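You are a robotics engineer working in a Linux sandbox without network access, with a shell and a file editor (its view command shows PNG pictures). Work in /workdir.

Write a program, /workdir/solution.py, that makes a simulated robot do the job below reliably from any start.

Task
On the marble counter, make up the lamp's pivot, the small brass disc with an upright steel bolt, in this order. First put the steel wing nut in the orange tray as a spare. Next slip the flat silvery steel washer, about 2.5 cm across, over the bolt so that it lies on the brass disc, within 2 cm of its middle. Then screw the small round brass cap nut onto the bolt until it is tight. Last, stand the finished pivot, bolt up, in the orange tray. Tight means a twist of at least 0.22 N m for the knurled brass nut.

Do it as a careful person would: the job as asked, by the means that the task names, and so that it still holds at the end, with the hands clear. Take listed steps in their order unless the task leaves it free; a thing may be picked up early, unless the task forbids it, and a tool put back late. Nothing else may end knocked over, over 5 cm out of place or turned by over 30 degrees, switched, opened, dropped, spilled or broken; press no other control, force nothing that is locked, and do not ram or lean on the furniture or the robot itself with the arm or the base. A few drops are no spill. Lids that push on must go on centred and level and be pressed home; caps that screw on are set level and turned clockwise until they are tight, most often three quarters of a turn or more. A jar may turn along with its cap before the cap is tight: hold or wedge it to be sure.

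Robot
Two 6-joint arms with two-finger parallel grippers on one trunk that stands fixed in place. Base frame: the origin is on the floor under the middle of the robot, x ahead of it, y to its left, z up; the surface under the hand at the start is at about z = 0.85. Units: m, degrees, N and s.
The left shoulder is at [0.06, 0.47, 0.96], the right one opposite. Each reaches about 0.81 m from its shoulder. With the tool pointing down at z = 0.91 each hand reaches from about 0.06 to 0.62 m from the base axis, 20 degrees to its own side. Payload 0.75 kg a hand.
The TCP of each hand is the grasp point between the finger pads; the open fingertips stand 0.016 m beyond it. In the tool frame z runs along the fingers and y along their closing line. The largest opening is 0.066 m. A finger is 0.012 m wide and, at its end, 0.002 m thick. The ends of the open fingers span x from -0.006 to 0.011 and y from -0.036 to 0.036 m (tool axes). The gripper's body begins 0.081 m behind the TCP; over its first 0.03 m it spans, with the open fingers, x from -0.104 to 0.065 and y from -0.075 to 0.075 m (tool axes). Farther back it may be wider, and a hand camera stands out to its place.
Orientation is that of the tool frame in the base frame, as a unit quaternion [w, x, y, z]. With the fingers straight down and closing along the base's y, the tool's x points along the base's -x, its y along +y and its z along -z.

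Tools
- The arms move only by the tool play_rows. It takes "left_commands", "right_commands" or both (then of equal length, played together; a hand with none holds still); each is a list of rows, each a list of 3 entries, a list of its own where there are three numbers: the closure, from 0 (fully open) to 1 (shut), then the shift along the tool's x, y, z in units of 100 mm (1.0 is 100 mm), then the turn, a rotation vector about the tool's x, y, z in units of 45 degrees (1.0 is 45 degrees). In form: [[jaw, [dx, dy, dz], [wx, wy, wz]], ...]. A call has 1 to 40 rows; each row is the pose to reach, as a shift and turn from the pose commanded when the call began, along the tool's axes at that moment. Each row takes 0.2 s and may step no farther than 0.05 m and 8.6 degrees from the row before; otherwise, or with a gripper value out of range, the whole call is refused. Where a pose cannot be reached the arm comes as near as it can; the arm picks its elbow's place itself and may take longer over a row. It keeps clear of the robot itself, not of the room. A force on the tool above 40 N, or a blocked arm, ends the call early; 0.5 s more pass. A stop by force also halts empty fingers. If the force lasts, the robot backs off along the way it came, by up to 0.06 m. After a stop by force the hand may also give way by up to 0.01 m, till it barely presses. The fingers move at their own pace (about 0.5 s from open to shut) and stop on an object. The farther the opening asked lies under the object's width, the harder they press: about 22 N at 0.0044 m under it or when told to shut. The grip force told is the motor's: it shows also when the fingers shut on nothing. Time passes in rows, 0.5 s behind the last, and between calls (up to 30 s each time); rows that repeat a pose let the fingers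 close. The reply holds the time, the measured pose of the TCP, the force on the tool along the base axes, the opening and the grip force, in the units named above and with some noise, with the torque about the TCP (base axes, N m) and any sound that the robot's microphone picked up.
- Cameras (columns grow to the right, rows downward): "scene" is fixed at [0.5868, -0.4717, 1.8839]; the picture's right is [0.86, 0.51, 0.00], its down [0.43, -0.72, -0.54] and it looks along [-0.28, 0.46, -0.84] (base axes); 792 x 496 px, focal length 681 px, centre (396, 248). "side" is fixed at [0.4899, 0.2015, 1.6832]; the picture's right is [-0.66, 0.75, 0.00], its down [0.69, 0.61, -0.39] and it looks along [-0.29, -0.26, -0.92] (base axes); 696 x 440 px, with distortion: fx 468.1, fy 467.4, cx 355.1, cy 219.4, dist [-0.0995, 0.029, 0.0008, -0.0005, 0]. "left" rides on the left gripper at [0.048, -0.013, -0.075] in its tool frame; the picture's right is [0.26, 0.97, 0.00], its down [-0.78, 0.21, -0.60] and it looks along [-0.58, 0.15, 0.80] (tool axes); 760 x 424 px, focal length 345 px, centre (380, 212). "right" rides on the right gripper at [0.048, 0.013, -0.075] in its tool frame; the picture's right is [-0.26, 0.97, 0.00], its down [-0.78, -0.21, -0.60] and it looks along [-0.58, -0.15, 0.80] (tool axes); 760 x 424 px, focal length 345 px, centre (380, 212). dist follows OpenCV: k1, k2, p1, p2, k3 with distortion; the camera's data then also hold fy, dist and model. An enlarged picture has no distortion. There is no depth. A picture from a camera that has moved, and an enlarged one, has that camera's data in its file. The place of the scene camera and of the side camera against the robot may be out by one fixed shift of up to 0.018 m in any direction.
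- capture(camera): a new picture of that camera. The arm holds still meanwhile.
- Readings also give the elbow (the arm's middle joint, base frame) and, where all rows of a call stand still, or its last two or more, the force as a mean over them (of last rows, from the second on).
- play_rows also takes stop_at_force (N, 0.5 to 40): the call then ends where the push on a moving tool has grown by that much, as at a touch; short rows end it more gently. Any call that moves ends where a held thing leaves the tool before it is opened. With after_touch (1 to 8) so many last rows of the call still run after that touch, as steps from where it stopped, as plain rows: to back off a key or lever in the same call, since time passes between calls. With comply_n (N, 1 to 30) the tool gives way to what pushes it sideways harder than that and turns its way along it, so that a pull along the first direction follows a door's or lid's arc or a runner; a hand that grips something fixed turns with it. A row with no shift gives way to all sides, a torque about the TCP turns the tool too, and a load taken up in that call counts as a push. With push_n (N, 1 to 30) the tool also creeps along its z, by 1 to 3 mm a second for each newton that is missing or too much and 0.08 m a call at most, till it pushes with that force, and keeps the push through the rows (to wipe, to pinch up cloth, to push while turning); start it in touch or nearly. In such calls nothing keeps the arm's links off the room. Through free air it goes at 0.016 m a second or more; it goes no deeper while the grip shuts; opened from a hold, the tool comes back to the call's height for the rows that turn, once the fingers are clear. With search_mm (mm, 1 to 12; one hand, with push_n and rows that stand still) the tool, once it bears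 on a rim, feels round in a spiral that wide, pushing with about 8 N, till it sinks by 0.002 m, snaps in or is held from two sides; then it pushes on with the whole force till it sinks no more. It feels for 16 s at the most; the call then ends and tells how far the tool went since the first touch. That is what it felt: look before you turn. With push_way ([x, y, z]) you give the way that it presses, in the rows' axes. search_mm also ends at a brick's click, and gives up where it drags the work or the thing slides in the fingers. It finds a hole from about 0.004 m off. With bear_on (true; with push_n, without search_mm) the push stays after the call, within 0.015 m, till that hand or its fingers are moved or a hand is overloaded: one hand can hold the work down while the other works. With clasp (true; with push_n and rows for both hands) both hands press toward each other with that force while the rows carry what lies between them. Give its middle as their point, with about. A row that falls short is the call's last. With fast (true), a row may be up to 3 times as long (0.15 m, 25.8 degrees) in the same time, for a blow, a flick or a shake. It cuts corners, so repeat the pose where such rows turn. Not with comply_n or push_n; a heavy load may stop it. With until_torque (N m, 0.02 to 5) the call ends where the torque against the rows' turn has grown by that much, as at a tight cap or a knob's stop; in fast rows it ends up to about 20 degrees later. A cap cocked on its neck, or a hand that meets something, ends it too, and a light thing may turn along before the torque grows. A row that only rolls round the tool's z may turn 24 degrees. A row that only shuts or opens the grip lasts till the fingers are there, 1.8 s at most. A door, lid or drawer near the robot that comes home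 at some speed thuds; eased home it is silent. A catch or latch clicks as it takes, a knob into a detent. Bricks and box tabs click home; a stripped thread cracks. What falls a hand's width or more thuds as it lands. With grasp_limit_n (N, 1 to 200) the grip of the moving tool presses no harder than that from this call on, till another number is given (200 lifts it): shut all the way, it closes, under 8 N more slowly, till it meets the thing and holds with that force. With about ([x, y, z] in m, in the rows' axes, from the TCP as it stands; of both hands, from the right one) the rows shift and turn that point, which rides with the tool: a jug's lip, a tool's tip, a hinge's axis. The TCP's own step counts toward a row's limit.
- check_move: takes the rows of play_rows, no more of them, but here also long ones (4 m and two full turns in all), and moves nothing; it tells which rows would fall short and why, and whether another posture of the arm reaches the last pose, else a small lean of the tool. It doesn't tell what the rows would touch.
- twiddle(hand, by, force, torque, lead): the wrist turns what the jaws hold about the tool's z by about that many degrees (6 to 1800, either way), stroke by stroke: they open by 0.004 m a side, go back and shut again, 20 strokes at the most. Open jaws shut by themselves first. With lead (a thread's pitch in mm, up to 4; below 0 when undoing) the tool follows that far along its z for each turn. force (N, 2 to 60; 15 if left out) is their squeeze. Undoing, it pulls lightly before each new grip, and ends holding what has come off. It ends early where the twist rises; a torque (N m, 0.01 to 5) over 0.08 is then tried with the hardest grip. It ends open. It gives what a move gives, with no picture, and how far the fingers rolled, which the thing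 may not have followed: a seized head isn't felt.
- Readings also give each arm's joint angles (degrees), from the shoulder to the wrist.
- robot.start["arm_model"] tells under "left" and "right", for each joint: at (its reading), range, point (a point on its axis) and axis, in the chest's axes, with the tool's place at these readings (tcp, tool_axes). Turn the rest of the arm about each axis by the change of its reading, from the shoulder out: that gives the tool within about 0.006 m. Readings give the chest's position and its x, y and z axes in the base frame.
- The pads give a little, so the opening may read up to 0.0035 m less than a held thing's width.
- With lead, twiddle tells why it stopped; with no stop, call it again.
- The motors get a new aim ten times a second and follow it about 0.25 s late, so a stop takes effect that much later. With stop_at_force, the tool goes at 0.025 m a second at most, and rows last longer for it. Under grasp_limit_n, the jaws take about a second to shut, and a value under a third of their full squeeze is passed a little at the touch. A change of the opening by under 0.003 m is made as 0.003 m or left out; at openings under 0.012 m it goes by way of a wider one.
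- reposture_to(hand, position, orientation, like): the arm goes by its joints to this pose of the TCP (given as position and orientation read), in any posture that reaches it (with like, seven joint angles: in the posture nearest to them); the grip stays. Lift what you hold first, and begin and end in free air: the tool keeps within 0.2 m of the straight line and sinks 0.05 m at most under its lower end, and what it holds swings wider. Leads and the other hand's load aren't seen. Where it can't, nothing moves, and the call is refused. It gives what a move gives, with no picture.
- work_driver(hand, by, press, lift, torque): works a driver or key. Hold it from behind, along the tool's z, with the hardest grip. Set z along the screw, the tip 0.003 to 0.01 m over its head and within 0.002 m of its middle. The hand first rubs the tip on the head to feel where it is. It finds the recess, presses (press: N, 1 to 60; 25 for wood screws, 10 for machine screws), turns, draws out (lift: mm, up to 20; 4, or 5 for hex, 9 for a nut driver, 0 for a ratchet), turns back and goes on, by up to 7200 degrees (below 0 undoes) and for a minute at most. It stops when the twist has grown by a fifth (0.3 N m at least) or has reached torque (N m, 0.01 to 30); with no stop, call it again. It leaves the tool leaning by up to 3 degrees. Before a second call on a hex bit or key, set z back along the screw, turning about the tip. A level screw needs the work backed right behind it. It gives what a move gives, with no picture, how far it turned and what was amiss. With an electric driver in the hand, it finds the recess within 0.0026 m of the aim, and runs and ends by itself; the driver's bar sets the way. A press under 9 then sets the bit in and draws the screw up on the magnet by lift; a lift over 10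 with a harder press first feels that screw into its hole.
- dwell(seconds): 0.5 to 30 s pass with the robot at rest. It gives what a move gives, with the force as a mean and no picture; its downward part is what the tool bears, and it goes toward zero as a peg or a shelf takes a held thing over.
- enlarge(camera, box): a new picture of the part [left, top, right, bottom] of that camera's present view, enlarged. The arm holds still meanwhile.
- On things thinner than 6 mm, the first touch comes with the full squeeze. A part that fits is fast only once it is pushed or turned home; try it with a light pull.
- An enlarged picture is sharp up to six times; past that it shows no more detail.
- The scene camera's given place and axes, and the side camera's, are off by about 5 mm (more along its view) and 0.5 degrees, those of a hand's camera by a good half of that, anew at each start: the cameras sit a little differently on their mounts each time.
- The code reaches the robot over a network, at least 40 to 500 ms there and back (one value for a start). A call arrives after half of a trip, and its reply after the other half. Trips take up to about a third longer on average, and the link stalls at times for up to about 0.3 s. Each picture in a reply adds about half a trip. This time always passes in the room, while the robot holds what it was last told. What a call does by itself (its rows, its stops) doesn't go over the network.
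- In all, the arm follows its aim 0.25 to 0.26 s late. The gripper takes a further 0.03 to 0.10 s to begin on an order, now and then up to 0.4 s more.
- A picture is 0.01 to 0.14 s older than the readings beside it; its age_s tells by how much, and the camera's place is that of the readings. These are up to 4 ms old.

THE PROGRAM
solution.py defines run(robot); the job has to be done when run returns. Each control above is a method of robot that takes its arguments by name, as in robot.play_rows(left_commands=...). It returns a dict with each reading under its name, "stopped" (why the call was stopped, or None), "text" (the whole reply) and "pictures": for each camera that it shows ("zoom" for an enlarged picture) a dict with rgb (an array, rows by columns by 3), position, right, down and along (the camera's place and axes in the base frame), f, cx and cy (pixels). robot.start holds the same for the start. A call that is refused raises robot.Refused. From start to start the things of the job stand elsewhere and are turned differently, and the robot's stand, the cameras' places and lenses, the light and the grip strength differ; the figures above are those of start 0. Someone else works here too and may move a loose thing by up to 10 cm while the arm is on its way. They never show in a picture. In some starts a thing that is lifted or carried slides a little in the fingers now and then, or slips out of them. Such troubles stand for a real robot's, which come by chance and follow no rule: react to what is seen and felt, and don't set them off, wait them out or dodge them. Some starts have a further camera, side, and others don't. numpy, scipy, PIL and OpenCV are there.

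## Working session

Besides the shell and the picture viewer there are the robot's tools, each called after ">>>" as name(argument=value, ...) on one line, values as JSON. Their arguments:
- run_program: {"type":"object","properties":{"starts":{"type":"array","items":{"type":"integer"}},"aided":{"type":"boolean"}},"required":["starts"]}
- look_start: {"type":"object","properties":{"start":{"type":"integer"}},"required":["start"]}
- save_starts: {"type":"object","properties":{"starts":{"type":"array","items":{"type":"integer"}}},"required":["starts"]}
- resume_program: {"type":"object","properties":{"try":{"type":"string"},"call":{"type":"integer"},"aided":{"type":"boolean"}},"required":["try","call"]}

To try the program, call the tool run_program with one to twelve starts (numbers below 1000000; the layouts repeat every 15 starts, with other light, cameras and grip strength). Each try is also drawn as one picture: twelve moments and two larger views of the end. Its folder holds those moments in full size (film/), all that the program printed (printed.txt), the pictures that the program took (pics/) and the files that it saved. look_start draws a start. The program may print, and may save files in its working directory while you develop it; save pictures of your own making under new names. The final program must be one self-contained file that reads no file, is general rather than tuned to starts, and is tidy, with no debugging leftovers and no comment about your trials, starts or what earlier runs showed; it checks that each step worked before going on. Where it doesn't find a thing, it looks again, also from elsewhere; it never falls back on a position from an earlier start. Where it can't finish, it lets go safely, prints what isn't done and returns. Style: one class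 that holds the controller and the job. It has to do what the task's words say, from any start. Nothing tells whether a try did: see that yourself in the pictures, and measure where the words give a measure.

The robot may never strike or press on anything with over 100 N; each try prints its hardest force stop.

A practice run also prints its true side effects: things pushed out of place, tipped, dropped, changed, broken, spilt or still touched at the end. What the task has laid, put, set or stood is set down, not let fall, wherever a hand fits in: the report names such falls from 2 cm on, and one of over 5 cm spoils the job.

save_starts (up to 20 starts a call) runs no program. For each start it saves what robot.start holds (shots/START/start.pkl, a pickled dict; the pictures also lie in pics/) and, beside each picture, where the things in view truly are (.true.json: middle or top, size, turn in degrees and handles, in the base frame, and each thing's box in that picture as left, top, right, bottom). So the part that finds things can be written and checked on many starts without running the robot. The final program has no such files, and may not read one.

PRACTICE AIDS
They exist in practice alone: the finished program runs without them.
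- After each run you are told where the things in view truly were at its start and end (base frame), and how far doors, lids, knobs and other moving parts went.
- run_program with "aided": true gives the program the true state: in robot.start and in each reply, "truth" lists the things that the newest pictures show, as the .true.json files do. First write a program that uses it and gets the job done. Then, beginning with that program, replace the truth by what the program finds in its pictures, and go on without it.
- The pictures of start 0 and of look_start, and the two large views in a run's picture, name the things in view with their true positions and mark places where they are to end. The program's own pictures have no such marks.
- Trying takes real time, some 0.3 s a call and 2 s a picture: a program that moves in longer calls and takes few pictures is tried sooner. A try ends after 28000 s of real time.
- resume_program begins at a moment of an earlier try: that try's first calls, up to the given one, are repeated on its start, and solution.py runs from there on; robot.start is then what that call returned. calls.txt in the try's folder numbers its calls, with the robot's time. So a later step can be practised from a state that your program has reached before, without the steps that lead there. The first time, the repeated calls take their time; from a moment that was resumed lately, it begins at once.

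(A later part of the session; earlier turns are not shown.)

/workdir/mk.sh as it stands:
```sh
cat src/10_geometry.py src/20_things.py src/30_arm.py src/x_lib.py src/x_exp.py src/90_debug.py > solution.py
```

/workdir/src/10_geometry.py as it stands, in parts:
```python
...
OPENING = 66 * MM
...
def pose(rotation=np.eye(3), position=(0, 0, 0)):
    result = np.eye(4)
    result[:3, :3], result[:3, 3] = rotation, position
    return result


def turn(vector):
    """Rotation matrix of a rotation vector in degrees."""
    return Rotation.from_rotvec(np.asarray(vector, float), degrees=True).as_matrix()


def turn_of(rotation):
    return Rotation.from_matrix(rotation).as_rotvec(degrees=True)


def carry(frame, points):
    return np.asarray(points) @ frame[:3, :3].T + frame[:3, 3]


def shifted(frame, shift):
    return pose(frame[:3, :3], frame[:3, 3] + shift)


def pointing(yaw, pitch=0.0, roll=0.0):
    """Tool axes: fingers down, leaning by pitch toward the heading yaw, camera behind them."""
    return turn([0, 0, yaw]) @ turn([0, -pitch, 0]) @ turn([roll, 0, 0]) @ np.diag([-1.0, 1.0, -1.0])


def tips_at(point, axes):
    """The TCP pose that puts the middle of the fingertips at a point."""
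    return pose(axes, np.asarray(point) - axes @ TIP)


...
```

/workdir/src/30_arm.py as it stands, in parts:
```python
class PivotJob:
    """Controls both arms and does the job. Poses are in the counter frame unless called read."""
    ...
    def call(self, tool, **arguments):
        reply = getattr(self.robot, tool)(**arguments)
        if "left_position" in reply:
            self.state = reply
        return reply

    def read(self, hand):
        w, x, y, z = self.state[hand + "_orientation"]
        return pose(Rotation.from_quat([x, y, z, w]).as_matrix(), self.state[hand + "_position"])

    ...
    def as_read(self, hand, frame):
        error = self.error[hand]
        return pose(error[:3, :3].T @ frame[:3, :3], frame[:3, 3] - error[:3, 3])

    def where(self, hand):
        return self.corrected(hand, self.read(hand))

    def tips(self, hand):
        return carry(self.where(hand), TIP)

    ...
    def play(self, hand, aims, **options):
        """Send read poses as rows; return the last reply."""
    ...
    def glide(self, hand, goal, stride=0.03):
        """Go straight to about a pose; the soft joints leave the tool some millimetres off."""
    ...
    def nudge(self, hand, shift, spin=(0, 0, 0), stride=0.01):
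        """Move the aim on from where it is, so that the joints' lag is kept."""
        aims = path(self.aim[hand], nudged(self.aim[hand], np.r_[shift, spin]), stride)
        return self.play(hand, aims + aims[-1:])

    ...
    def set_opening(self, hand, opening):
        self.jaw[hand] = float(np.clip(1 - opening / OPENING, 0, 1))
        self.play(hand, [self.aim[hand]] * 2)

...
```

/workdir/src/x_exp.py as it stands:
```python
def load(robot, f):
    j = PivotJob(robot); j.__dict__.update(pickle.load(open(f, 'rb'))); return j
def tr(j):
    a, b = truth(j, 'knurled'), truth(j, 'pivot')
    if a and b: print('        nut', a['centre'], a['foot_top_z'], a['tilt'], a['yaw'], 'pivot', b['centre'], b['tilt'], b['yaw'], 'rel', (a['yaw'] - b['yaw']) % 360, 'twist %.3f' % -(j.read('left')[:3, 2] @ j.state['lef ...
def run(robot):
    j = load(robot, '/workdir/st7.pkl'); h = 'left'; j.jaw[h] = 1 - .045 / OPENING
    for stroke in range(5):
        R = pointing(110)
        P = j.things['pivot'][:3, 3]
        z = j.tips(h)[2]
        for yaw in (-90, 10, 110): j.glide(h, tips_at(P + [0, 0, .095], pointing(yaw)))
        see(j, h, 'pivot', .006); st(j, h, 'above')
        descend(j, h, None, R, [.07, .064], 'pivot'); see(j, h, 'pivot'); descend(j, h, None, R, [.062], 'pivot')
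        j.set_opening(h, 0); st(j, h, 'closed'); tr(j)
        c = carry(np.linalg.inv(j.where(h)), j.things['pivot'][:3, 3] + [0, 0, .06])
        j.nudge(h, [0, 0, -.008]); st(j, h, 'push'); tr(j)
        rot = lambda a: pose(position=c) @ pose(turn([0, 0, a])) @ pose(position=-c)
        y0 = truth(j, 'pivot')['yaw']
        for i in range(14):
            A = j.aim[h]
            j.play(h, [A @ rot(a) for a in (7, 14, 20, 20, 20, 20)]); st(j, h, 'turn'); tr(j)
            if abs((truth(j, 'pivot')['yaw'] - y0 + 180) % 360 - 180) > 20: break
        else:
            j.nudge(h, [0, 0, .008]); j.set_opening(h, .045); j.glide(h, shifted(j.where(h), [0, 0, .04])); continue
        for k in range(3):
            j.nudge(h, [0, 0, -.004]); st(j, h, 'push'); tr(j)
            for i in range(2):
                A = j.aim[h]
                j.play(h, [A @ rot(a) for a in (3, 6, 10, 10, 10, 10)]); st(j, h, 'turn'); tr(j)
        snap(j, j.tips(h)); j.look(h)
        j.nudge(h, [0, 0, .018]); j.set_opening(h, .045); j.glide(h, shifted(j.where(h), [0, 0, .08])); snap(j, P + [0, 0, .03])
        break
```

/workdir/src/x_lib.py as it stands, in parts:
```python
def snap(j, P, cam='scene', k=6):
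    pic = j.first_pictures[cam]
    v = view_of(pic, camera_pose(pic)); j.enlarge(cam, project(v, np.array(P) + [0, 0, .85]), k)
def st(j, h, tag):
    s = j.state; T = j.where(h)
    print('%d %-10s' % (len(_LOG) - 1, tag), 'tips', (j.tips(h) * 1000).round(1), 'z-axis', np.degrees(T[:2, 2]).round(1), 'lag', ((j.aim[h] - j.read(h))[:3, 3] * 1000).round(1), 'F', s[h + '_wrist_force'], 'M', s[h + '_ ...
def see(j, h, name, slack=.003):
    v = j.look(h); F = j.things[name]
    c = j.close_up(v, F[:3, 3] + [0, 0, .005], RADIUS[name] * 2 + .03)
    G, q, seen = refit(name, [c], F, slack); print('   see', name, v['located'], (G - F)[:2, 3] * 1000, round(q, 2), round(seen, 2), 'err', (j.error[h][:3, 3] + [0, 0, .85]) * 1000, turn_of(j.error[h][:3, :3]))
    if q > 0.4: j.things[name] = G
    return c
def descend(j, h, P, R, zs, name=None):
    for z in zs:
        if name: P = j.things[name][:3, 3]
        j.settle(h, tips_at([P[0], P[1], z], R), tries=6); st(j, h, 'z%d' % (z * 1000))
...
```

```bash
cd /workdir && python3 - <<'E'
import re
L=open('runs/008_start3/out.txt').read().split('\n')
out=[]
for l in L:
    if l.startswith('        nut'): out[-1]+=' |'+re.sub(r'\s+',' ',l)
    else: out.append(re.sub(r'\s+',' ',re.sub(r' M \[.*?\]| err.*| w 0.*?j6','',l)))
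for i,l in enumerate(out):
    if 'turn' in l and i<len(out)-22 and i%3: continue
    print(l.replace('tips','').replace('z-axis',''))
E
```

```text
 see pivot True [0.88 0.82] 0.67 1.0
6 above  [408.1 171.9 97.4]  [ 0.2 -0.6] lag [-0.5 0.3 -2.8] F [11.6, -10.2, 0.7] 151.0
9 z70  [407.7 173. 69.3]  [ 0.4 -0.3] lag [ -2. 1.4 -16.6] F [-5.8, 5.6, 0.4] 151.1
10 z64  [407.3 173.2 65.6]  [ 0.1 -0. ] lag [ -1.9 1.3 -16.6] F [-5.4, 5.3, 1.0] 151.2
 see pivot True [-0.5 0.37] 0.66 1.0
15 z62  [406.8 173. 63.5]  [-0.1 0.1] lag [ -1.9 2.3 -19.3] F [2.8, -0.2, 6.4] 151.2
16 closed  [407.2 173.3 63. ]  [0. 0.2] lag [ -2.2 2. -18.8] F [3.8, -2.1, 8.8] 151.4 | nut [0.409, 0.171, 0.917] [0.907, 0.926] 0 50.0 pivot [0.409, 0.171, 0.88] 0 -146.0 rel 196.0 twist -0.016
17 push  [407.9 172.6 60.1]  [ 0.5 -0.1] lag [ -2.8 2.7 -23.9] F [5.9, -5.4, 15.1] 151.4 | nut [0.409, 0.17, 0.917] [0.907, 0.926] 0 50.0 pivot [0.409, 0.17, 0.88] 0 -146.0 rel 196.0 twist -0.059
19 turn  [407.2 172.3 59.5]  [ 0.7 -0.3] lag [ -2.2 2.7 -23.3] F [-2.1, 2.3, 9.2] 112.0 | nut [0.408, 0.17, 0.917] [0.907, 0.926] 0 12.0 pivot [0.409, 0.17, 0.88] 0 -146.0 rel 158.0 twist 0.075
22 turn  [406.4 172.5 59.3]  [ 0.7 -0.6] lag [ -1.7 2.5 -23.1] F [-3.1, 2.7, 8.2] 51.8 | nut [0.407, 0.171, 0.916] [0.907, 0.926] 0 -48.0 pivot [0.408, 0.171, 0.88] 0 -148.0 rel 100.0 twist 0.074
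25 turn  [406.2 172.4 58.6]  [ 0.4 -0.5] lag [ -1.7 3. -22.3] F [-2.7, 1.9, 7.1] -8.1 | nut [0.407, 0.171, 0.916] [0.906, 0.925] 0 -108.0 pivot [0.407, 0.171, 0.88] 0 -148.0 rel 40.0 twist 0.074
28 turn  [406.8 172.2 57.4]  [ 0.3 -0.2] lag [ -2.1 3.5 -21. ] F [6.7, -5.4, 15.3] -67.5 | nut [0.408, 0.171, 0.916] [0.906, 0.925] 0 -166.0 pivot [0.408, 0.171, 0.88] 0 -149.0 rel 343.0 twist 0.068
31 turn  [407.6 172.2 54.6]  [ 0.2 -0. ] lag [ -2.6 3.5 -18.3] F [6.8, -6.6, 9.3] -127.8 | nut [0.409, 0.171, 0.915] [0.906, 0.925] 0 143.0 pivot [0.409, 0.171, 0.88] 0 -150.0 rel 293.0 twist 0.039
 see pivot True [-1.47 1.25] 0.64 1.0
40 above  [407.1 172.8 97.8]  [ 0.3 -0.2] lag [ 0.2 0.8 -3. ] F [8.9, -6.5, -1.9] 151.4
44 z70  [405.7 174.7 71.2]  [ 0.4 -0.4] lag [ -1.8 2. -18.8] F [1.3, -1.4, 5.2] 151.2
45 z64  [405.3 175.1 65.9]  [ 0.1 -0.1] lag [ -1.8 1.8 -18.7] F [2.6, -2.1, 6.1] 151.2
 see pivot True [0. 0.17] 0.73 1.0
50 z62  [404.9 174.9 62.8]  [ 0. -0.1] lag [ -1. 1.7 -19.7] F [2.5, -0.8, 6.1] 151.2
51 closed  [404.7 175.2 61.9]  [-0. 0.1] lag [ -0.8 1.5 -18.8] F [0.1, -0.4, 5.7] 151.4 | nut [0.407, 0.172, 0.916] [0.906, 0.925] 0 144.0 pivot [0.407, 0.172, 0.88] 0 -149.0 rel 293.0 twist -0.022
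52 push  [405.4 174.3 60. ]  [ 0.2 -0.2] lag [ -1.5 2.3 -24.9] F [1.8, -1.5, 14.3] 151.2 | nut [0.407, 0.172, 0.915] [0.906, 0.925] 0 145.0 pivot [0.407, 0.172, 0.88] 0 -149.0 rel 294.0 twist -0.089
53 turn  [405.6 174.5 59.6]  [ 0.4 -0.3] lag [ -1.4 2.3 -24.5] F [0.4, 0.8, 11.5] 131.8 | nut [0.407, 0.172, 0.915] [0.906, 0.925] 0 126.0 pivot [0.407, 0.172, 0.88] 0 -149.0 rel 275.0 twist 0.012
56 turn  [405.7 174.4 58.8]  [ 0.4 -0.4] lag [ -0.9 2.8 -23.8] F [-11.8, 8.3, 5.4] 71.4 | nut [0.407, 0.172, 0.915] [0.906, 0.925] 0 69.0 pivot [0.407, 0.172, 0.88] 0 -150.0 rel 219.0 twist 0.022
59 turn  [405.8 174.2 58.5]  [ 0.2 -0.4] lag [ -0.4 2.6 -23.4] F [-3.9, 3.1, 7.6] 11.9 | nut [0.407, 0.173, 0.915] [0.905, 0.924] 0 11.0 pivot [0.407, 0.173, 0.88] 0 -150.0 rel 161.0 twist 0.061
62 turn  [406.3 173.7 57.9]  [ 0.1 -0.2] lag [ -0.9 2.3 -22.7] F [-8.5, 7.4, 6.9] -47.9 | nut [0.408, 0.173, 0.915] [0.905, 0.924] 0 -49.0 pivot [0.408, 0.173, 0.88] 0 -152.0 rel 103.0 twist 0.080
65 turn  [407.5 173.4 57.1]  [ 0.2 -0.1] lag [ -2.8 2.3 -21.8] F [-1.9, 0.9, 8.4] -107.8 | nut [0.409, 0.172, 0.914] [0.905, 0.924] 0 -108.0 pivot [0.409, 0.172, 0.88] 0 -153.0 rel 45.0 twist 0.063
 see pivot True [-0.24 1.04] 0.7 1.0
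75 above  [405.6 174.7 97.2]  [ 0.4 -0.4] lag [-0. 0.4 -2.3] F [14.3, -11.2, 1.4] 151.5
78 z70  [405.2 175.9 70.2]  [ 0.2 -0.4] lag [ -1.3 2.2 -18.3] F [-0.1, 0.5, 3.9] 151.0
80 z64  [405. 175.9 64. ]  [-0. -0.2] lag [ -1.6 2.7 -18.2] F [-2.3, 0.4, 4.2] 151.0
 see pivot True [0.33 0.12] 0.71 1.0
88 z62  [405.6 176.1 61. ]  [0. 0.1] lag [ -1.2 0.8 -15.6] F [2.7, -2.2, 5.0] 151.8
89 closed  [405.9 176. 60.8]  [0.3 0.2] lag [ -1.4 1. -15.4] F [-5.9, 7.1, 0.9] 151.9 | nut [0.407, 0.173, 0.914] [0.905, 0.924] 0 -127.0 pivot [0.407, 0.173, 0.88] 0 -153.0 rel 26.0 twist 0.010
90 push  [406.8 175.1 59.8]  [ 0.5 -0. ] lag [ -2.3 1.8 -22.4] F [5.1, -3.3, 14.3] 151.9 | nut [0.408, 0.173, 0.914] [0.905, 0.924] 0 -127.0 pivot [0.408, 0.173, 0.88] 0 -153.0 rel 26.0 twist -0.093
93 turn  [406.5 174.7 59. ]  [ 0.9 -0.4] lag [ -2.2 1.9 -21.7] F [-7.9, 8.2, 5.1] 91.6 | nut [0.407, 0.173, 0.914] [0.905, 0.924] 0 174.0 pivot [0.407, 0.173, 0.88] 0 -154.0 rel 328.0 twist 0.005
96 turn  [405.8 174.8 59. ]  [ 0.8 -0.6] lag [ -1.8 1.9 -21.6] F [-2.6, 3.2, 6.1] 32.0 | nut [0.406, 0.173, 0.914] [0.904, 0.923] 0 114.0 pivot [0.406, 0.173, 0.88] 0 -156.0 rel 270.0 twist 0.068
99 turn  [405.2 175.1 58.4]  [ 0.5 -0.4] lag [ -1.3 2. -20.9] F [-4.7, 5.1, 5.3] -27.6 | nut [0.406, 0.174, 0.914] [0.904, 0.923] 0 55.0 pivot [0.406, 0.174, 0.88] 0 -156.0 rel 211.0 twist 0.108
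102 turn  [405.8 174.9 56.5]  [ 0.3 -0.2] lag [ -1.7 2.5 -19. ] F [7.6, -7.4, 11.9] -87.6 | nut [0.407, 0.173, 0.913] [0.904, 0.923] 0 2.0 pivot [0.407, 0.173, 0.88] 0 -157.0 rel 159.0 twist -0.032
 see pivot True [-1.38 1.44] 0.67 1.0
113 above  [405.7 176.4 97.7]  [ 0.3 -0.1] lag [-0.2 -0.2 -2.8] F [11.5, -10.2, 0.2] 151.1
118 z70  [403.7 177.7 69.8]  [ 0. -0.1] lag [ 0.2 -0.7 -15.3] F [-12.7, 10.8, -3.5] 151.1
120 z64  [404.3 177. 65.1]  [-0.2 0. ] lag [ -0.4 0.3 -17.7] F [-6.6, 4.5, 1.3] 150.7
 see pivot True [ 0.25 -0.33] 0.71 1.0
125 z62  [404.3 176.7 61.4]  [-0.1 -0. ] lag [ -0.9 1.8 -16.7] F [3.0, -3.2, 5.4] 150.9
126 closed  [404.4 176.7 61.3]  [-0.1 -0.1] lag [ -1. 1.7 -16.6] F [-2.7, 1.8, 2.7] 150.9 | nut [0.406, 0.175, 0.913] [0.904, 0.923] 0 -36.0 pivot [0.406, 0.175, 0.88] 0 -158.0 rel 122.0 twist -0.006
127 push  [405.3 176.2 59.8]  [ 0.2 -0.4] lag [ -1.8 2.2 -23.1] F [5.1, -4.6, 16.0] 150.7 | nut [0.406, 0.175, 0.913] [0.904, 0.923] 0 -35.0 pivot [0.406, 0.175, 0.88] 0 -158.0 rel 123.0 twist -0.075
129 turn  [404.6 175.9 59. ]  [ 0.5 -0.5] lag [ -1.3 2.5 -22.4] F [-3.1, 2.1, 7.8] 111.5 | nut [0.406, 0.175, 0.913] [0.904, 0.923] 0 -71.0 pivot [0.406, 0.175, 0.88] 0 -158.0 rel 87.0 twist 0.088
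132 turn  [403.9 176.7 58.5]  [ 0.4 -0.5] lag [ -0.9 2.2 -21.9] F [-10.6, 8.1, 5.0] 51.3 | nut [0.406, 0.175, 0.913] [0.903, 0.922] 0 -129.0 pivot [0.406, 0.175, 0.88] 0 -158.0 rel 29.0 twist 0.087
135 turn  [404.4 177.4 58.2]  [ 0.2 -0.6] lag [ -1.1 1.9 -21.5] F [-9.8, 8.3, 4.6] -8.3 | nut [0.406, 0.175, 0.913] [0.903, 0.922] 0 172.0 pivot [0.406, 0.175, 0.88] 0 -159.0 rel 331.0 twist 0.088
138 turn  [406.4 177.3 57.3]  [ 0.2 -0.5] lag [ -2.5 1.9 -20.5] F [7.1, -5.2, 13.9] -68.1 | nut [0.407, 0.175, 0.912] [0.903, 0.922] 0 112.0 pivot [0.407, 0.175, 0.88] 0 -160.0 rel 272.0 twist 0.089
141 turn  [407.5 176.4 56.9]  [ 0.4 -0.4] lag [ -3.3 2.4 -20.1] F [2.8, -1.9, 8.3] -128.3 | nut [0.408, 0.175, 0.912] [0.903, 0.922] 0 53.0 pivot [0.408, 0.175, 0.88] 0 -161.0 rel 214.0 twist 0.036
 see pivot True [-1.65 2.46] 0.7 1.0
150 above  [404.5 177.2 98.3]  [ 0.2 -0.3] lag [-0.1 0.1 -3.2] F [10.1, -8.8, -0.2] 151.1
156 z70  [402.5 181.2 68.1]  [-0.1 0.4] lag [ 0.4 0.1 -15.2] F [-13.1, 10.7, -2.7] 151.1
160 z64  [402.6 180.1 62.7]  [0.1 0.1] lag [ -1.8 0.2 -16.8] F [4.8, -3.3, 6.1] 150.7
 see pivot True [0.08 0.17] 0.73 1.0
167 z62  [402.3 179.8 61.2]  [-0.1 0.1] lag [ -0.1 1. -14. ] F [-7.6, 4.9, -1.9] 151.0
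168 closed  [402.3 179.8 61.3]  [-0.2 -0. ] lag [ -0.1 1. -14.1] F [-2.6, 1.9, 0.5] 150.8 | nut [0.404, 0.177, 0.912] [0.903, 0.922] 0 53.0 pivot [0.404, 0.177, 0.88] 0 -161.0 rel 214.0 twist -0.024
169 push  [403.8 178.8 60.2]  [ 0.2 -0.3] lag [ -1.5 1.9 -21. ] F [6.8, -5.3, 14.0] 150.6 | nut [0.405, 0.177, 0.912] [0.903, 0.922] 0 53.0 pivot [0.405, 0.177, 0.88] 0 -161.0 rel 214.0 twist -0.100
170 turn  [403.4 178.8 60. ]  [ 0.2 -0.4] lag [ -1. 2. -20.9] F [-3.5, 1.4, 6.4] 131.4 | nut [0.405, 0.177, 0.912] [0.903, 0.922] 0 34.0 pivot [0.405, 0.177, 0.88] 0 -161.0 rel 195.0 twist 0.025
171 turn  [402.9 178.8 59.8]  [ 0.3 -0.6] lag [ -0.5 2.2 -20.7] F [-9.3, 7.5, 3.3] 111.0 | nut [0.404, 0.177, 0.912] [0.902, 0.922] 0 14.0 pivot [0.404, 0.177, 0.88] 0 -162.0 rel 176.0 twist 0.033
172 turn  [402.6 178.8 59.6]  [ 0.2 -0.7] lag [ -0. 2.3 -20.5] F [-10.5, 6.0, 4.0] 90.9 | nut [0.404, 0.177, 0.912] [0.902, 0.921] 0 -6.0 pivot [0.404, 0.177, 0.88] 0 -163.0 rel 157.0 twist 0.017
173 turn  [402.1 179. 59.5]  [ 0.1 -0.6] lag [ 0.6 2.2 -20.4] F [-12.4, 7.8, 3.0] 71.1 | nut [0.403, 0.177, 0.912] [0.902, 0.921] 0 -25.0 pivot [0.403, 0.177, 0.88] 0 -164.0 rel 139.0 twist 0.092
174 turn  [402.2 179.1 59.4]  [ 0.1 -0.7] lag [ 0.7 2.2 -20.3] F [-12.0, 7.3, 4.8] 51.0 | nut [0.403, 0.177, 0.912] [0.902, 0.921] 0 -46.0 pivot [0.403, 0.177, 0.88] 0 -165.0 rel 119.0 twist -0.001
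175 turn  [402.4 179.1 59.4]  [-0.1 -0.7] lag [ 0.6 2.2 -20.3] F [-13.2, 8.9, 3.5] 31.0 | nut [0.403, 0.178, 0.912] [0.902, 0.921] 0 -66.0 pivot [0.403, 0.178, 0.88] 0 -165.0 rel 99.0 twist 0.087
176 turn  [402.5 179.2 59.3]  [ 0.1 -0.7] lag [ 0.8 2. -20.2] F [-10.3, 6.4, 3.7] 11.3 | nut [0.403, 0.178, 0.912] [0.902, 0.921] 0 -85.0 pivot [0.403, 0.178, 0.88] 0 -165.0 rel 80.0 twist 0.031
177 turn  [402.7 179.3 59. ]  [ 0.1 -0.6] lag [ 0.7 1.8 -19.8] F [-10.9, 7.4, 2.9] -8.9 | nut [0.404, 0.178, 0.912] [0.902, 0.921] 0 -105.0 pivot [0.404, 0.178, 0.88] 0 -166.0 rel 61.0 twist 0.059
178 turn  [403.4 179.4 58.8]  [ 0. -0.5] lag [ 0. 1.5 -19.6] F [-3.2, 1.2, 8.9] -28.8 | nut [0.405, 0.178, 0.911] [0.902, 0.921] 0 -125.0 pivot [0.405, 0.178, 0.88] 0 -167.0 rel 42.0 twist 0.016
179 turn  [404.2 179.3 58.7]  [ 0.1 -0.6] lag [ -0.7 1.4 -19.4] F [-3.0, 1.2, 7.4] -48.3 | nut [0.406, 0.178, 0.911] [0.902, 0.921] 0 -145.0 pivot [0.406, 0.178, 0.88] 0 -169.0 rel 24.0 twist 0.086
180 turn  [405.1 179.2 58.6]  [ 0. -0.5] lag [ -1.7 1.3 -19.3] F [-1.3, 1.0, 8.0] -68.3 | nut [0.407, 0.178, 0.911] [0.902, 0.921] 0 -165.0 pivot [0.407, 0.178, 0.88] 0 -170.0 rel 5.0 twist 0.129
181 turn  [405.9 178.9 58.4]  [ 0. -0.4] lag [ -2.6 1.4 -19.1] F [3.1, -2.4, 9.5] -88.5 | nut [0.408, 0.178, 0.911] [0.902, 0.921] 0 175.0 pivot [0.408, 0.178, 0.88] 0 -171.0 rel 346.0 twist 0.069
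182 turn  [405.9 179.1 56.4]  [ 0.2 -0.2] lag [ -2.7 1.2 -17.1] F [6.3, -5.1, 9.7] -108.3 | nut [0.408, 0.178, 0.911] [0.902, 0.921] 0 163.0 pivot [0.408, 0.178, 0.88] 0 -171.0 rel 334.0 twist 0.048
183 turn  [405.7 179. 56.3]  [ 0.1 -0.1] lag [ -2.7 1.3 -17. ] F [3.3, -2.2, 5.8] -128.5 | nut [0.408, 0.177, 0.911] [0.902, 0.921] 0 143.0 pivot [0.408, 0.177, 0.88] 0 -171.0 rel 314.0 twist 0.021
real time 536
```

```bash
cd /workdir && tail -3 runs/008_start3/calls.txt; sed -i "s/h = 'left'; j.jaw\[h\] = 1 - .045 \/ OPENING/h = 'left'; j.jaw[h] = 1 - .045 \/ OPENING; j.things['pivot'][:2, 3] = [.404, .1815]/; s/\[.07, .064\]/[.068, .06]/; s/\[.062\]/[.056]/" src/x_exp.py && sh mk.sh && cat > sh.py <<'E'
import re,sys
L=open(sys.argv[1]+'/out.txt').read().split('\n')
out=[]
for l in L:
    if l.startswith('        nut'): out[-1]+=' |'+re.sub(r'\s+',' ',l)
    else: out.append(re.sub(r'\s+',' ',re.sub(r' M \[.*?\]| err.*','',l)))
for i,l in enumerate(out[-int(sys.argv[2]):]):
    print(l.replace('tips','').replace('z-axis',''))
E
```

```text
351 491.5 s play_rows
352 492.8 s play_rows
353 494.3 s play_rows
```

>>> resume_program(try="008_start3", call=353, aided=true)

```text
start 3: the program ran to its end; ended at 693 s after 136 calls; force stops 0; side effects: none; picture: runs/009_start3/film.png
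truly, at the start (base frame, m): wing nut middle [0.447, 0.071, 0.86], turned -148.0 degrees; orange sponge dish middle [0.332, -0.063, 0.861], turned 88.0 degrees; washer middle [0.367, 0.043, 0.851], turned -88.0 degrees; brass pivot disc middle [0.408, 0.17, 0.88], turned -119.0 degrees; orange sponge dish top [0.332, -0.063, 0.853], turned 88.0 degrees; knurled brass nut middle [0.33, 0.2, 0.859], turned -90.0 degrees; plywood offcut middle [0.303, -0.302, 0.856], turned -90.0 degrees; lamp arm middle [0.483, 0.338, 0.882], turned -172.0 degrees; lamp arm middle [0.473, 0.418, 0.882], turned -166.0 degrees; crumpled clear wrapper middle [0.6, 0.083, 0.854]; two-pin lamp plug middle [0.599, 0.257, 0.857], turned -90.0 degrees; wood block middle [0.666, 0.013, 0.861], turned -90.0 degrees; brass hub cover middle [0.652, 0.362, 0.913], turned -172.0 degrees
truly, at the end (base frame, m): wing nut middle [0.447, 0.071, 0.86], turned -148.0 degrees; orange sponge dish middle [0.332, -0.063, 0.861], turned 88.0 degrees; washer middle [0.4, 0.186, 0.856], turned 141.0 degrees; brass pivot disc middle [0.4, 0.186, 0.88], turned 111.0 degrees; orange sponge dish top [0.332, -0.063, 0.853], turned 88.0 degrees; knurled brass nut middle [0.4, 0.186, 0.909], turned 173.0 degrees; plywood offcut middle [0.303, -0.302, 0.856], turned -90.0 degrees; lamp arm middle [0.483, 0.338, 0.882], turned -172.0 degrees; two-pin lamp plug middle [0.599, 0.257, 0.857], turned -90.0 degrees; crumpled clear wrapper middle [0.6, 0.083, 0.854]; lamp arm middle [0.473, 0.418, 0.882], turned -166.0 degrees; long brown board middle [0.681, 0.25, 0.877], turned -75.0 degrees; brass hub cover middle [0.652, 0.362, 0.913], turned -172.0 degrees; wood block middle [0.666, 0.013, 0.861], turned -90.0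 degrees; pale wood strip middle [0.74, 0.185, 0.884], turned -77.0 degrees; black lamp lead middle [0.749, 0.295, 0.888]
```

```bash
cd /workdir && python3 sh.py runs/009_start3 42
```

```text
 see pivot True [-0.12 0.04] 0.69 1.0
73 z56  [402.8 182.9 55.5]  [ 0.3 -0. ] lag [ -3.6 4.3 -13.7] F [5.2, -3.8, 3.5] w 0.0451 0.0 j6 151.1
74 closed  [402.5 183.3 55.2]  [ 0. -0.2] lag [ -3.4 3.9 -13.4] F [2.7, -3.9, 2.8] w 0.027 25.0 j6 150.4 | nut [0.404, 0.181, 0.91] [0.9, 0.92] 0 -129.0 pivot [0.404, 0.181, 0.88] 0 178.0 rel 53.0 twist -0.021
75 push  [403.3 182.3 54. ]  [ 0.3 -0.5] lag [ -4.1 4.7 -20.2] F [5.0, -4.6, 13.3] w 0.027 25.2 j6 150.2 | nut [0.405, 0.18, 0.91] [0.9, 0.92] 0 -129.0 pivot [0.405, 0.18, 0.88] 0 178.0 rel 53.0 twist -0.046
76 turn  [403.2 182.5 53.6]  [ 0.6 -0.6] lag [ -4. 4.6 -19.9] F [3.2, -4.3, 10.3] w 0.027 24.7 j6 130.7 | nut [0.405, 0.18, 0.91] [0.9, 0.919] 0 -147.0 pivot [0.405, 0.18, 0.88] 0 178.0 rel 35.0 twist -0.010
77 turn  [402.9 182.5 53.7]  [ 0.8 -0.7] lag [ -3.6 4.5 -20. ] F [-6.5, 5.0, 3.3] w 0.027 25.3 j6 110.7 | nut [0.404, 0.18, 0.91] [0.9, 0.92] 0 -167.0 pivot [0.405, 0.18, 0.88] 0 178.0 rel 15.0 twist 0.057
78 turn  [402.2 182.6 53.6]  [ 0.6 -0.7] lag [ -3. 4.3 -19.9] F [-10.6, 7.8, 2.0] w 0.027 24.7 j6 90.8 | nut [0.404, 0.181, 0.91] [0.9, 0.919] 0 173.0 pivot [0.404, 0.181, 0.88] 0 177.0 rel 356.0 twist 0.062
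79 turn  [401.9 182.7 53.5]  [ 0.6 -0.6] lag [ -2.7 4.2 -19.8] F [-10.4, 7.3, 2.1] w 0.027 24.4 j6 70.6 | nut [0.403, 0.181, 0.91] [0.9, 0.919] 0 153.0 pivot [0.403, 0.181, 0.88] 0 177.0 rel 336.0 twist 0.055
80 turn  [401.6 182.9 53.1]  [ 0.5 -0.6] lag [ -2.4 4.1 -19.3] F [-11.9, 9.3, 2.6] w 0.027 25.0 j6 50.8 | nut [0.403, 0.181, 0.91] [0.9, 0.919] 0 133.0 pivot [0.403, 0.181, 0.88] 0 176.0 rel 317.0 twist 0.018
81 turn  [401.1 183.1 53.1]  [ 0.5 -0.5] lag [ -2.1 3.8 -19.3] F [-8.9, 6.3, 3.4] w 0.027 25.0 j6 31.2 | nut [0.403, 0.181, 0.91] [0.9, 0.919] 0 114.0 pivot [0.403, 0.181, 0.88] 0 175.0 rel 299.0 twist 0.004
82 turn  [401.3 183.4 52.9]  [ 0.5 -0.6] lag [ -2.3 3.6 -19.2] F [-2.9, 1.2, 6.5] w 0.027 24.9 j6 10.9 | nut [0.403, 0.182, 0.909] [0.9, 0.919] 0 93.0 pivot [0.403, 0.182, 0.88] 0 175.0 rel 278.0 twist 0.002
83 turn  [401.5 183.5 52.7]  [ 0.5 -0.7] lag [ -2.5 3.5 -18.9] F [-4.1, 1.8, 6.1] w 0.027 24.5 j6 -9.0 | nut [0.403, 0.182, 0.909] [0.9, 0.919] 0 74.0 pivot [0.403, 0.182, 0.88] 0 175.0 rel 259.0 twist 0.026
84 turn  [401.9 183.5 52.5]  [ 0.4 -0.7] lag [ -3. 3.6 -18.7] F [-4.8, 2.2, 5.9] w 0.027 25.3 j6 -29.0 | nut [0.403, 0.182, 0.909] [0.9, 0.919] 0 54.0 pivot [0.403, 0.182, 0.88] 0 174.0 rel 240.0 twist 0.068
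85 turn  [402.5 183.1 52.5]  [ 0.4 -0.7] lag [ -3.5 3.9 -18.6] F [4.5, -3.6, 9.2] w 0.027 24.7 j6 -48.6 | nut [0.404, 0.181, 0.909] [0.9, 0.919] 0 34.0 pivot [0.404, 0.181, 0.88] 0 173.0 rel 221.0 twist 0.030
86 turn  [402.9 183.1 52.3]  [ 0.3 -0.5] lag [ -4. 4.1 -18.4] F [8.5, -7.5, 11.4] w 0.027 25.0 j6 -68.6 | nut [0.404, 0.181, 0.909] [0.9, 0.919] 0 14.0 pivot [0.404, 0.181, 0.88] 0 173.0 rel 201.0 twist 0.054
87 turn  [403.5 183.1 52. ]  [ 0.4 -0.4] lag [ -4.5 4.2 -18. ] F [0.8, -2.4, 8.4] w 0.027 24.9 j6 -88.4 | nut [0.405, 0.181, 0.909] [0.9, 0.919] 0 -5.0 pivot [0.405, 0.181, 0.88] 0 172.0 rel 183.0 twist 0.023
88 turn  [403.4 183. 51.7]  [ 0.4 -0.4] lag [ -4.3 4.2 -17.8] F [4.7, -3.9, 8.9] w 0.0266 24.7 j6 -108.6 | nut [0.405, 0.181, 0.909] [0.899, 0.918] 0 -25.0 pivot [0.405, 0.181, 0.88] 0 172.0 rel 163.0 twist 0.046
89 turn  [403.3 183.1 51.4]  [ 0.4 -0.3] lag [ -4.2 4.3 -17.5] F [9.2, -7.5, 12.6] w 0.0266 24.6 j6 -128.4 | nut [0.405, 0.181, 0.909] [0.899, 0.918] 0 -44.0 pivot [0.405, 0.181, 0.88] 0 172.0 rel 144.0 twist 0.082
 see pivot True [-1.32 2.04] 0.7 1.0
98 above  [404.2 181. 98.5]  [ 0.5 -0.4] lag [-1.7 2.2 -3.4] F [9.7, -8.0, 0.0] w 0.0448 0.1 j6 151.1
102 z68  [400.7 185.1 69.1]  [ 0.4 -0.3] lag [ -1.5 3.9 -18.7] F [1.0, -1.2, 6.2] w 0.0448 0.2 j6 150.5
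104 z60  [401.2 185.7 60.6]  [ 0.1 -0. ] lag [ -2.1 3. -18.2] F [1.7, -1.2, 5.7] w 0.0448 0.0 j6 150.3
 see pivot True [ 0.08 -0.25] 0.63 1.0
113 z56  [399.3 186.1 53.1]  [-0.4 0.5] lag [ -2.1 1.1 -11.6] F [-4.2, 4.2, -2.1] w 0.0448 0.1 j6 151.0
114 closed  [399.2 186. 53.3]  [-0.2 0.5] lag [ -2. 1.2 -11.8] F [-6.6, 6.5, 0.0] w 0.0266 25.1 j6 151.0 | nut [0.401, 0.182, 0.91] [0.9, 0.919] 1 -44.0 pivot [0.402, 0.182, 0.881] 1 172.0 rel 144.0 twist 0.056
115 push  [401.6 184.6 52.4]  [0.3 0.1] lag [ -4.2 2.5 -18.9] F [6.4, -4.4, 10.9] w 0.0266 24.6 j6 150.9 | nut [0.403, 0.181, 0.909] [0.899, 0.918] 0 -45.0 pivot [0.403, 0.181, 0.88] 0 171.0 rel 144.0 twist -0.042
116 turn  [401. 184.5 52.3]  [ 0.3 -0.1] lag [ -3.2 3.2 -18.9] F [-5.0, 5.8, 3.5] w 0.0266 25.0 j6 130.7 | nut [0.402, 0.181, 0.909] [0.899, 0.918] 0 -65.0 pivot [0.402, 0.181, 0.88] 0 169.0 rel 126.0 twist -0.002
117 turn  [401. 184.3 52.1]  [ 0.3 -0.2] lag [ -2.6 3.8 -18.7] F [-3.4, 0.1, 8.3] w 0.0266 24.9 j6 110.4 | nut [0.401, 0.181, 0.909] [0.899, 0.918] 0 -85.0 pivot [0.401, 0.181, 0.88] 0 168.0 rel 107.0 twist -0.019
118 turn  [401.1 184.5 52.4]  [ 0.3 -0.3] lag [ -2. 3.8 -19. ] F [-8.3, 6.0, 4.6] w 0.0266 25.2 j6 90.6 | nut [0.401, 0.181, 0.909] [0.899, 0.918] 0 -105.0 pivot [0.401, 0.181, 0.88] 0 167.0 rel 88.0 twist -0.013
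119 turn  [401.4 184.2 52.2]  [ 0.3 -0.3] lag [ -1.6 4. -18.9] F [-8.2, 7.1, 2.4] w 0.0266 24.8 j6 70.7 | nut [0.401, 0.181, 0.909] [0.899, 0.918] 0 -125.0 pivot [0.401, 0.181, 0.88] 0 166.0 rel 69.0 twist 0.079
120 turn  [402.5 184.3 52. ]  [ 0.2 -0.3] lag [ -2.1 3.6 -18.7] F [-10.8, 8.3, 2.5] w 0.0266 25.4 j6 50.6 | nut [0.402, 0.182, 0.909] [0.899, 0.918] 0 -145.0 pivot [0.402, 0.182, 0.88] 0 147.0 rel 68.0 twist 0.077
121 push  [402.8 184.2 51.9]  [ 0.3 -0.3] lag [ -2.3 3.7 -22.6] F [-4.6, 3.2, 10.5] w 0.0266 25.5 j6 50.5 | nut [0.402, 0.182, 0.909] [0.899, 0.918] 0 -145.0 pivot [0.402, 0.182, 0.88] 0 146.0 rel 69.0 twist 0.077
122 turn  [404.3 183.8 52. ]  [ 0.5 -0.4] lag [ -3.5 3.9 -22.6] F [-11.5, 8.0, 5.6] w 0.0266 25.1 j6 41.2 | nut [0.403, 0.182, 0.909] [0.899, 0.918] 0 -155.0 pivot [0.403, 0.182, 0.88] 0 141.0 rel 64.0 twist 0.174
123 turn  [404.4 183.9 52. ]  [ 0.6 -0.5] lag [ -3.4 3.4 -22.6] F [-4.8, 4.4, 7.3] w 0.0266 24.9 j6 31.4 | nut [0.403, 0.183, 0.909] [0.899, 0.918] 0 -164.0 pivot [0.403, 0.183, 0.88] 0 132.0 rel 64.0 twist 0.180
124 push  [404.8 183.9 51.8]  [ 0.8 -0.5] lag [ -3.7 3.4 -26.4] F [0.2, 0.8, 15.9] w 0.0266 25.1 j6 31.1 | nut [0.404, 0.182, 0.909] [0.899, 0.918] 0 -165.0 pivot [0.404, 0.182, 0.88] 0 131.0 rel 64.0 twist 0.119
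125 turn  [405.5 183.1 49.7]  [ 0.7 -0.7] lag [ -4.2 3.9 -24.3] F [-8.2, 6.0, 7.5] w 0.0266 25.4 j6 20.8 | nut [0.405, 0.182, 0.909] [0.899, 0.918] 0 -169.0 pivot [0.405, 0.182, 0.88] 0 128.0 rel 63.0 twist 0.033
126 turn  [405.7 182.6 48.3]  [ 0.7 -0.6] lag [ -4.3 4.1 -22.9] F [-4.2, 3.1, 9.3] w 0.0263 25.1 j6 11.3 | nut [0.405, 0.182, 0.909] [0.899, 0.918] 0 -169.0 pivot [0.405, 0.182, 0.88] 0 128.0 rel 63.0 twist 0.118
127 push  [405.9 182.5 48.1]  [ 0.8 -0.6] lag [ -4.5 4.2 -26.7] F [-6.4, 5.0, 11.4] w 0.0263 24.8 j6 10.8 | nut [0.405, 0.182, 0.909] [0.899, 0.918] 0 -169.0 pivot [0.405, 0.182, 0.88] 0 128.0 rel 63.0 twist 0.023
128 turn  [407.2 181.2 47.4]  [ 1. -1.] lag [ -5.6 5. -26.1] F [-2.7, 2.0, 12.8] w 0.0263 24.4 j6 1.1 | nut [0.406, 0.181, 0.909] [0.899, 0.918] 0 -176.0 pivot [0.406, 0.181, 0.88] 0 121.0 rel 63.0 twist 0.109
129 turn  [406.8 181.1 47.5]  [ 1. -0.9] lag [ -5.2 4.8 -26. ] F [-1.6, 0.9, 12.3] w 0.0263 25.0 j6 -8.7 | nut [0.406, 0.181, 0.909] [0.899, 0.918] 0 174.0 pivot [0.406, 0.181, 0.88] 0 112.0 rel 62.0 twist 0.155
real time 320
```

```bash
cd /workdir && tail -1 runs/009_start3/calls.txt; python3 - <<'E'
s=open('src/x_exp.py').read()
s=s[:s.index('def run(robot)')]+'''
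def mean_twist(j, h, n=4):
    r = []
    for i in range(n):
        j.call('dwell', seconds=.5); r.append(-(j.read(h)[:3, 2] @ j.state[h + '_wrist_torque']))
    print('      mean twist', np.round(r, 2), 'lag deg %.2f' % turn_of(j.read(h)[:3, :3].T @ j.aim[h][:3, :3])[2])
def run(robot):
    j = load(robot, '/workdir/st7.pkl'); h = 'left'; j.jaw[h] = 1 - .045 / OPENING; j.things['pivot'][:2, 3] = [.398, .188]
    for stroke, pushes in enumerate([(.012, .004, .004, .004), (.02, .004, .004)]):
        R = pointing(0)
        P = j.things['pivot'][:3, 3]
        j.glide(h, tips_at(P + [0, 0, .095], R))
        see(j, h, 'pivot', .006); st(j, h, 'above')
        descend(j, h, None, R, [.068, .056], 'pivot'); see(j, h, 'pivot'); descend(j, h, None, R, [.046], 'pivot')
        j.set_opening(h, 0); st(j, h, 'closed'); tr(j)
        c = carry(np.linalg.inv(j.where(h)), j.things['pivot'][:3, 3] + [0, 0, .06])
        rot = lambda a: pose(position=c) @ pose(turn([0, 0, a])) @ pose(position=-c)
        for p in pushes:
            j.nudge(h, [0, 0, -p]); st(j, h, 'push'); tr(j)
            A = j.aim[h]
            j.play(h, [A @ rot(a) for a in (3, 6, 9, 12, 12)]); st(j, h, 'turn'); tr(j); mean_twist(j, h, 3)
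        j.nudge(h, [0, 0, sum(pushes) - .004]); j.set_opening(h, .045); j.glide(h, shifted(j.where(h), [0, 0, .08]))
'''
open('src/x_exp.py','w').write(s)
E
sh mk.sh
```

```text
489 693.0 s enlarge
```

>>> resume_program(try="009_start3", call=489, aided=true)

```text
start 3: the program ran to its end; ended at 799 s after 88 calls; force stops 0; side effects: none; picture: runs/010_start3/film.png
truly, at the start (base frame, m): wing nut middle [0.447, 0.071, 0.86], turned -148.0 degrees; orange sponge dish middle [0.332, -0.063, 0.861], turned 88.0 degrees; washer middle [0.367, 0.043, 0.851], turned -88.0 degrees; brass pivot disc middle [0.408, 0.17, 0.88], turned -119.0 degrees; orange sponge dish top [0.332, -0.063, 0.853], turned 88.0 degrees; knurled brass nut middle [0.33, 0.2, 0.859], turned -90.0 degrees; plywood offcut middle [0.303, -0.302, 0.856], turned -90.0 degrees; lamp arm middle [0.483, 0.338, 0.882], turned -172.0 degrees; lamp arm middle [0.473, 0.418, 0.882], turned -166.0 degrees; crumpled clear wrapper middle [0.6, 0.083, 0.854]; two-pin lamp plug middle [0.599, 0.257, 0.857], turned -90.0 degrees; wood block middle [0.666, 0.013, 0.861], turned -90.0 degrees; brass hub cover middle [0.652, 0.362, 0.913], turned -172.0 degrees
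truly, at the end (base frame, m): wing nut middle [0.447, 0.071, 0.86], turned -148.0 degrees; orange sponge dish middle [0.332, -0.063, 0.861], turned 88.0 degrees; washer middle [0.398, 0.192, 0.856], turned 77.0 degrees; brass pivot disc middle [0.4, 0.192, 0.88], turned 46.0 degrees; orange sponge dish top [0.332, -0.063, 0.853], turned 88.0 degrees; knurled brass nut middle [0.4, 0.192, 0.909], turned 102.0 degrees; plywood offcut middle [0.303, -0.302, 0.856], turned -90.0 degrees; lamp arm middle [0.483, 0.338, 0.882], turned -172.0 degrees; two-pin lamp plug middle [0.599, 0.257, 0.857], turned -90.0 degrees; crumpled clear wrapper middle [0.6, 0.083, 0.854]; lamp arm middle [0.473, 0.418, 0.882], turned -166.0 degrees; long brown board middle [0.681, 0.25, 0.877], turned -75.0 degrees; brass hub cover middle [0.652, 0.362, 0.913], turned -172.0 degrees; wood block middle [0.666, 0.013, 0.861], turned -90.0 degrees; pale wood strip middle [0.74, 0.185, 0.884], turned -77.0 degrees; black lamp lead middle [0.749, 0.295, 0.888]
```

```bash
cd /workdir && python3 sh.py runs/010_start3 42
```

```text
 see pivot True [-0.03 0.61] 0.71 0.87
4 above  [399.5 186.9 98.3]  [ 0.7 -0.3] lag [-1.8 1.6 -3.5] F [13.6, -13.0, 1.3] w 0.0451 0.0 j6 40.4
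10 z68  [398.1 189.4 67.9]  [-0.2 0.3] lag [ -1.7 0.5 -15.7] F [-12.8, 10.0, -2.8] w 0.0451 0.0 j6 39.9
13 z56  [398.3 188.1 56.2]  [ 0.2 -0.1] lag [ -3.7 2.3 -19.8] F [3.0, -1.5, 7.2] w 0.0451 0.0 j6 39.9
 see pivot True [1.25 0.21] 0.73 1.0
22 z46  [399.7 189.1 45.4]  [-0.2 0.3] lag [ -2.1 1.3 -16.3] F [-12.4, 10.9, -2.1] w 0.0451 0.1 j6 39.9
23 closed  [399.8 188.7 45.6]  [-0.3 0.1] lag [ -2.2 1.7 -16.5] F [-11.4, 8.4, -0.5] w 0.0266 24.7 j6 39.9 | nut [0.4, 0.187, 0.909] [0.899, 0.918] 0 173.0 pivot [0.4, 0.187, 0.88] 0 111.0 rel 62.0 twist -0.036
24 push  [403.3 185.7 45.1]  [ 0.7 -0.7] lag [ -5.5 4.5 -28. ] F [-0.1, 0.8, 14.8] w 0.0266 25.3 j6 39.8 | nut [0.403, 0.184, 0.909] [0.899, 0.918] 0 173.0 pivot [0.403, 0.184, 0.88] 0 110.0 rel 63.0 twist -0.031
25 turn  [403.9 185.1 45. ]  [ 0.9 -0.9] lag [ -6.1 4.9 -27.9] F [0.8, -0.9, 15.4] w 0.0266 25.3 j6 28.8 | nut [0.404, 0.184, 0.909] [0.899, 0.918] 0 163.0 pivot [0.404, 0.184, 0.88] 0 100.0 rel 63.0 twist 0.163
 mean twist [0.03 0.04 0.07] lag deg 0.61
29 push  [404.7 184.7 44.1]  [ 0.9 -0.9] lag [ -6.8 5.3 -31. ] F [2.7, -1.8, 18.5] w 0.0266 25.1 j6 28.3 | nut [0.404, 0.183, 0.908] [0.899, 0.918] 0 162.0 pivot [0.404, 0.183, 0.88] 0 99.0 rel 63.0 twist 0.067
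30 turn  [404.2 184.7 39.9]  [ 0.8 -0.9] lag [ -6.4 5.2 -26.8] F [-3.4, 1.4, 9.8] w 0.0255 25.3 j6 16.6 | nut [0.404, 0.184, 0.909] [0.899, 0.918] 0 161.0 pivot [0.404, 0.184, 0.88] 0 98.0 rel 63.0 twist 0.100
 mean twist [0.07 0.07 0.09] lag deg 0.46
34 push  [404.4 184.6 39.5]  [ 0.8 -0.9] lag [ -6.6 5.4 -30.4] F [2.9, -1.2, 20.5] w 0.0255 24.9 j6 16.2 | nut [0.404, 0.184, 0.908] [0.899, 0.918] 0 160.0 pivot [0.404, 0.184, 0.88] 0 98.0 rel 62.0 twist 0.057
35 turn  [405.3 183.8 39.5]  [ 0.9 -1.2] lag [ -7.6 5.9 -30.4] F [2.7, -2.8, 17.0] w 0.0255 25.2 j6 4.8 | nut [0.405, 0.183, 0.908] [0.899, 0.918] 0 149.0 pivot [0.405, 0.183, 0.88] 0 92.0 rel 57.0 twist 0.141
 mean twist [0.12 0.11 0.07] lag deg 0.54
39 push  [405.6 183.5 39.3]  [ 1. -1.1] lag [ -7.8 6.2 -34.2] F [1.8, -1.7, 22.7] w 0.0255 25.0 j6 4.3 | nut [0.406, 0.183, 0.908] [0.899, 0.918] 0 149.0 pivot [0.406, 0.183, 0.88] 0 91.0 rel 58.0 twist 0.047
40 turn  [407.1 182.9 39. ]  [ 1.5 -1.6] lag [ -9.2 6.6 -33.8] F [1.8, -0.1, 19.5] w 0.0252 25.0 j6 -6.9 | nut [0.407, 0.183, 0.908] [0.899, 0.918] 0 140.0 pivot [0.407, 0.183, 0.88] 0 82.0 rel 58.0 twist 0.242
 mean twist [0.18 0.11 0.11] lag deg 0.58
 see pivot True [-0.04 2.15] 0.73 0.88
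50 above  [401. 186.4 101.3]  [ 0.7 -0.6] lag [-1.4 2.3 -6.4] F [7.3, -6.1, -0.8] w 0.0451 0.1 j6 40.5
54 z68  [399.6 191.4 67.7]  [ 0.3 -0.1] lag [ -3.5 2.6 -19.1] F [-4.0, 1.5, 2.2] w 0.0451 0.0 j6 39.5
60 z56  [399.2 191.7 54.6]  [-0.2 0.2] lag [ -4. 0.3 -16.6] F [-8.3, 6.7, -0.4] w 0.0451 0.1 j6 39.4
 see pivot True [0.96 0.08] 0.75 0.98
69 z46  [400.2 191.1 46. ]  [-0.4 0.3] lag [ -2.2 2.5 -16.2] F [-11.0, 6.9, -0.8] w 0.0451 0.1 j6 39.6
70 closed  [400.5 191. 46.1]  [-0.2 0. ] lag [ -2.4 2.5 -16.3] F [-5.7, 3.6, 2.8] w 0.0263 25.6 j6 39.4 | nut [0.401, 0.189, 0.909] [0.899, 0.918] 0 139.0 pivot [0.401, 0.189, 0.88] 0 82.0 rel 57.0 twist 0.030
71 push  [404.6 189.2 39.9]  [ 0.7 -0.9] lag [ -6.3 4. -30.2] F [1.7, -1.6, 19.6] w 0.0255 25.3 j6 39.2 | nut [0.404, 0.188, 0.908] [0.899, 0.918] 0 137.0 pivot [0.404, 0.188, 0.88] 0 80.0 rel 57.0 twist 0.035
72 turn  [406.2 188.1 39.5]  [ 1.1 -1.5] lag [ -7.7 4.8 -29.7] F [1.1, -0.7, 16.8] w 0.0244 25.4 j6 27.8 | nut [0.405, 0.187, 0.908] [0.899, 0.918] 0 126.0 pivot [0.405, 0.187, 0.88] 0 69.0 rel 57.0 twist 0.140
 mean twist [0.13 0.08 0.12] lag deg 0.65
76 push  [406.4 187.8 39.1]  [ 1.2 -1.5] lag [ -7.9 5.1 -33.3] F [6.2, -4.4, 24.4] w 0.0244 24.2 j6 27.4 | nut [0.405, 0.186, 0.908] [0.899, 0.918] 0 126.0 pivot [0.405, 0.186, 0.88] 0 68.0 rel 58.0 twist 0.093
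77 turn  [407.4 186.8 39. ]  [ 1.6 -1.7] lag [ -8.8 6. -33.3] F [0.2, 1.0, 16.3] w 0.0244 25.3 j6 16.5 | nut [0.406, 0.186, 0.908] [0.899, 0.918] 0 115.0 pivot [0.406, 0.186, 0.88] 0 60.0 rel 55.0 twist 0.207
 mean twist [0.17 0.15 0.14] lag deg 0.83
81 push  [407.5 186.7 38.6]  [ 1.8 -1.7] lag [ -8.8 6.1 -36.9] F [1.9, -1.0, 24.0] w 0.0244 25.0 j6 15.8 | nut [0.406, 0.186, 0.908] [0.899, 0.918] 0 114.0 pivot [0.406, 0.186, 0.88] 0 59.0 rel 55.0 twist 0.100
82 turn  [408.6 186. 38.5]  [ 2.1 -2. ] lag [ -9.9 6.6 -36.8] F [3.7, -1.6, 22.8] w 0.0244 25.8 j6 4.4 | nut [0.408, 0.186, 0.908] [0.899, 0.918] 0 103.0 pivot [0.408, 0.186, 0.88] 0 48.0 rel 55.0 twist 0.290
 mean twist [0.13 0.1 0.08] lag deg 0.65
real time 162
```

```bash
cd /workdir && cp src/x_exp.py src/x_exp_old.py && cat > src/x_exp.py <<'E'

def check(j, h, goals):
    steps = [np.linalg.inv(j.aim[h]) @ j.as_read(h, g) for g in goals]
    rows = [[j.jaw[h], (s[:3, 3] * 10).tolist(), (turn_of(s[:3, :3]) / 45).tolist()] for s in steps]
    o = j.robot.check_move(**{h + '_commands': rows}); print({k: v for k, v in o.items() if k != 'truth'})
def run(robot):
    j = PivotJob(robot); h = 'right'
    j.glide('left', tips_at([0.3, 0.45, 0.2], pointing(0)))
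    for jaw, roll in ((0, 0), (1, 0), (1, 90), (1, -90)):
        j.jaw[h] = jaw
        if roll == -90: j.glide(h, tips_at([0.47, 0.22, 0.25], pointing(60, 90, 0)))
        j.glide(h, tips_at([0.47, 0.22, 0.25], pointing(60, 90, roll))); j.call('dwell', seconds=1); st(j, h, 'p'); print(j.state['right_joint angles'])
        snap(j, carry(j.where(h), [0, 0, -.08]), 'side', 2.0); snap(j, carry(j.where(h), [0, 0, -.08]), 'scene', 2.8)
    j.glide(h, tips_at([0.3, -0.1, 0.2], pointing(60, 50, -90)))
    j.jaw['left'] = .6
    j.glide('left', tips_at([0.35, 0.08, 0.2], pointing(0)))
    P = j.tips('left'); d = np.array([.5, .866, 0])
    for tilt in (50, 35):
        check(j, h, [tips_at(P - d * k - [0, 0, .036], pointing(60, tilt, -90)) for k in np.arange(.1, -.021, -.01)])
E
sh mk.sh
```

```text
(no output)
```

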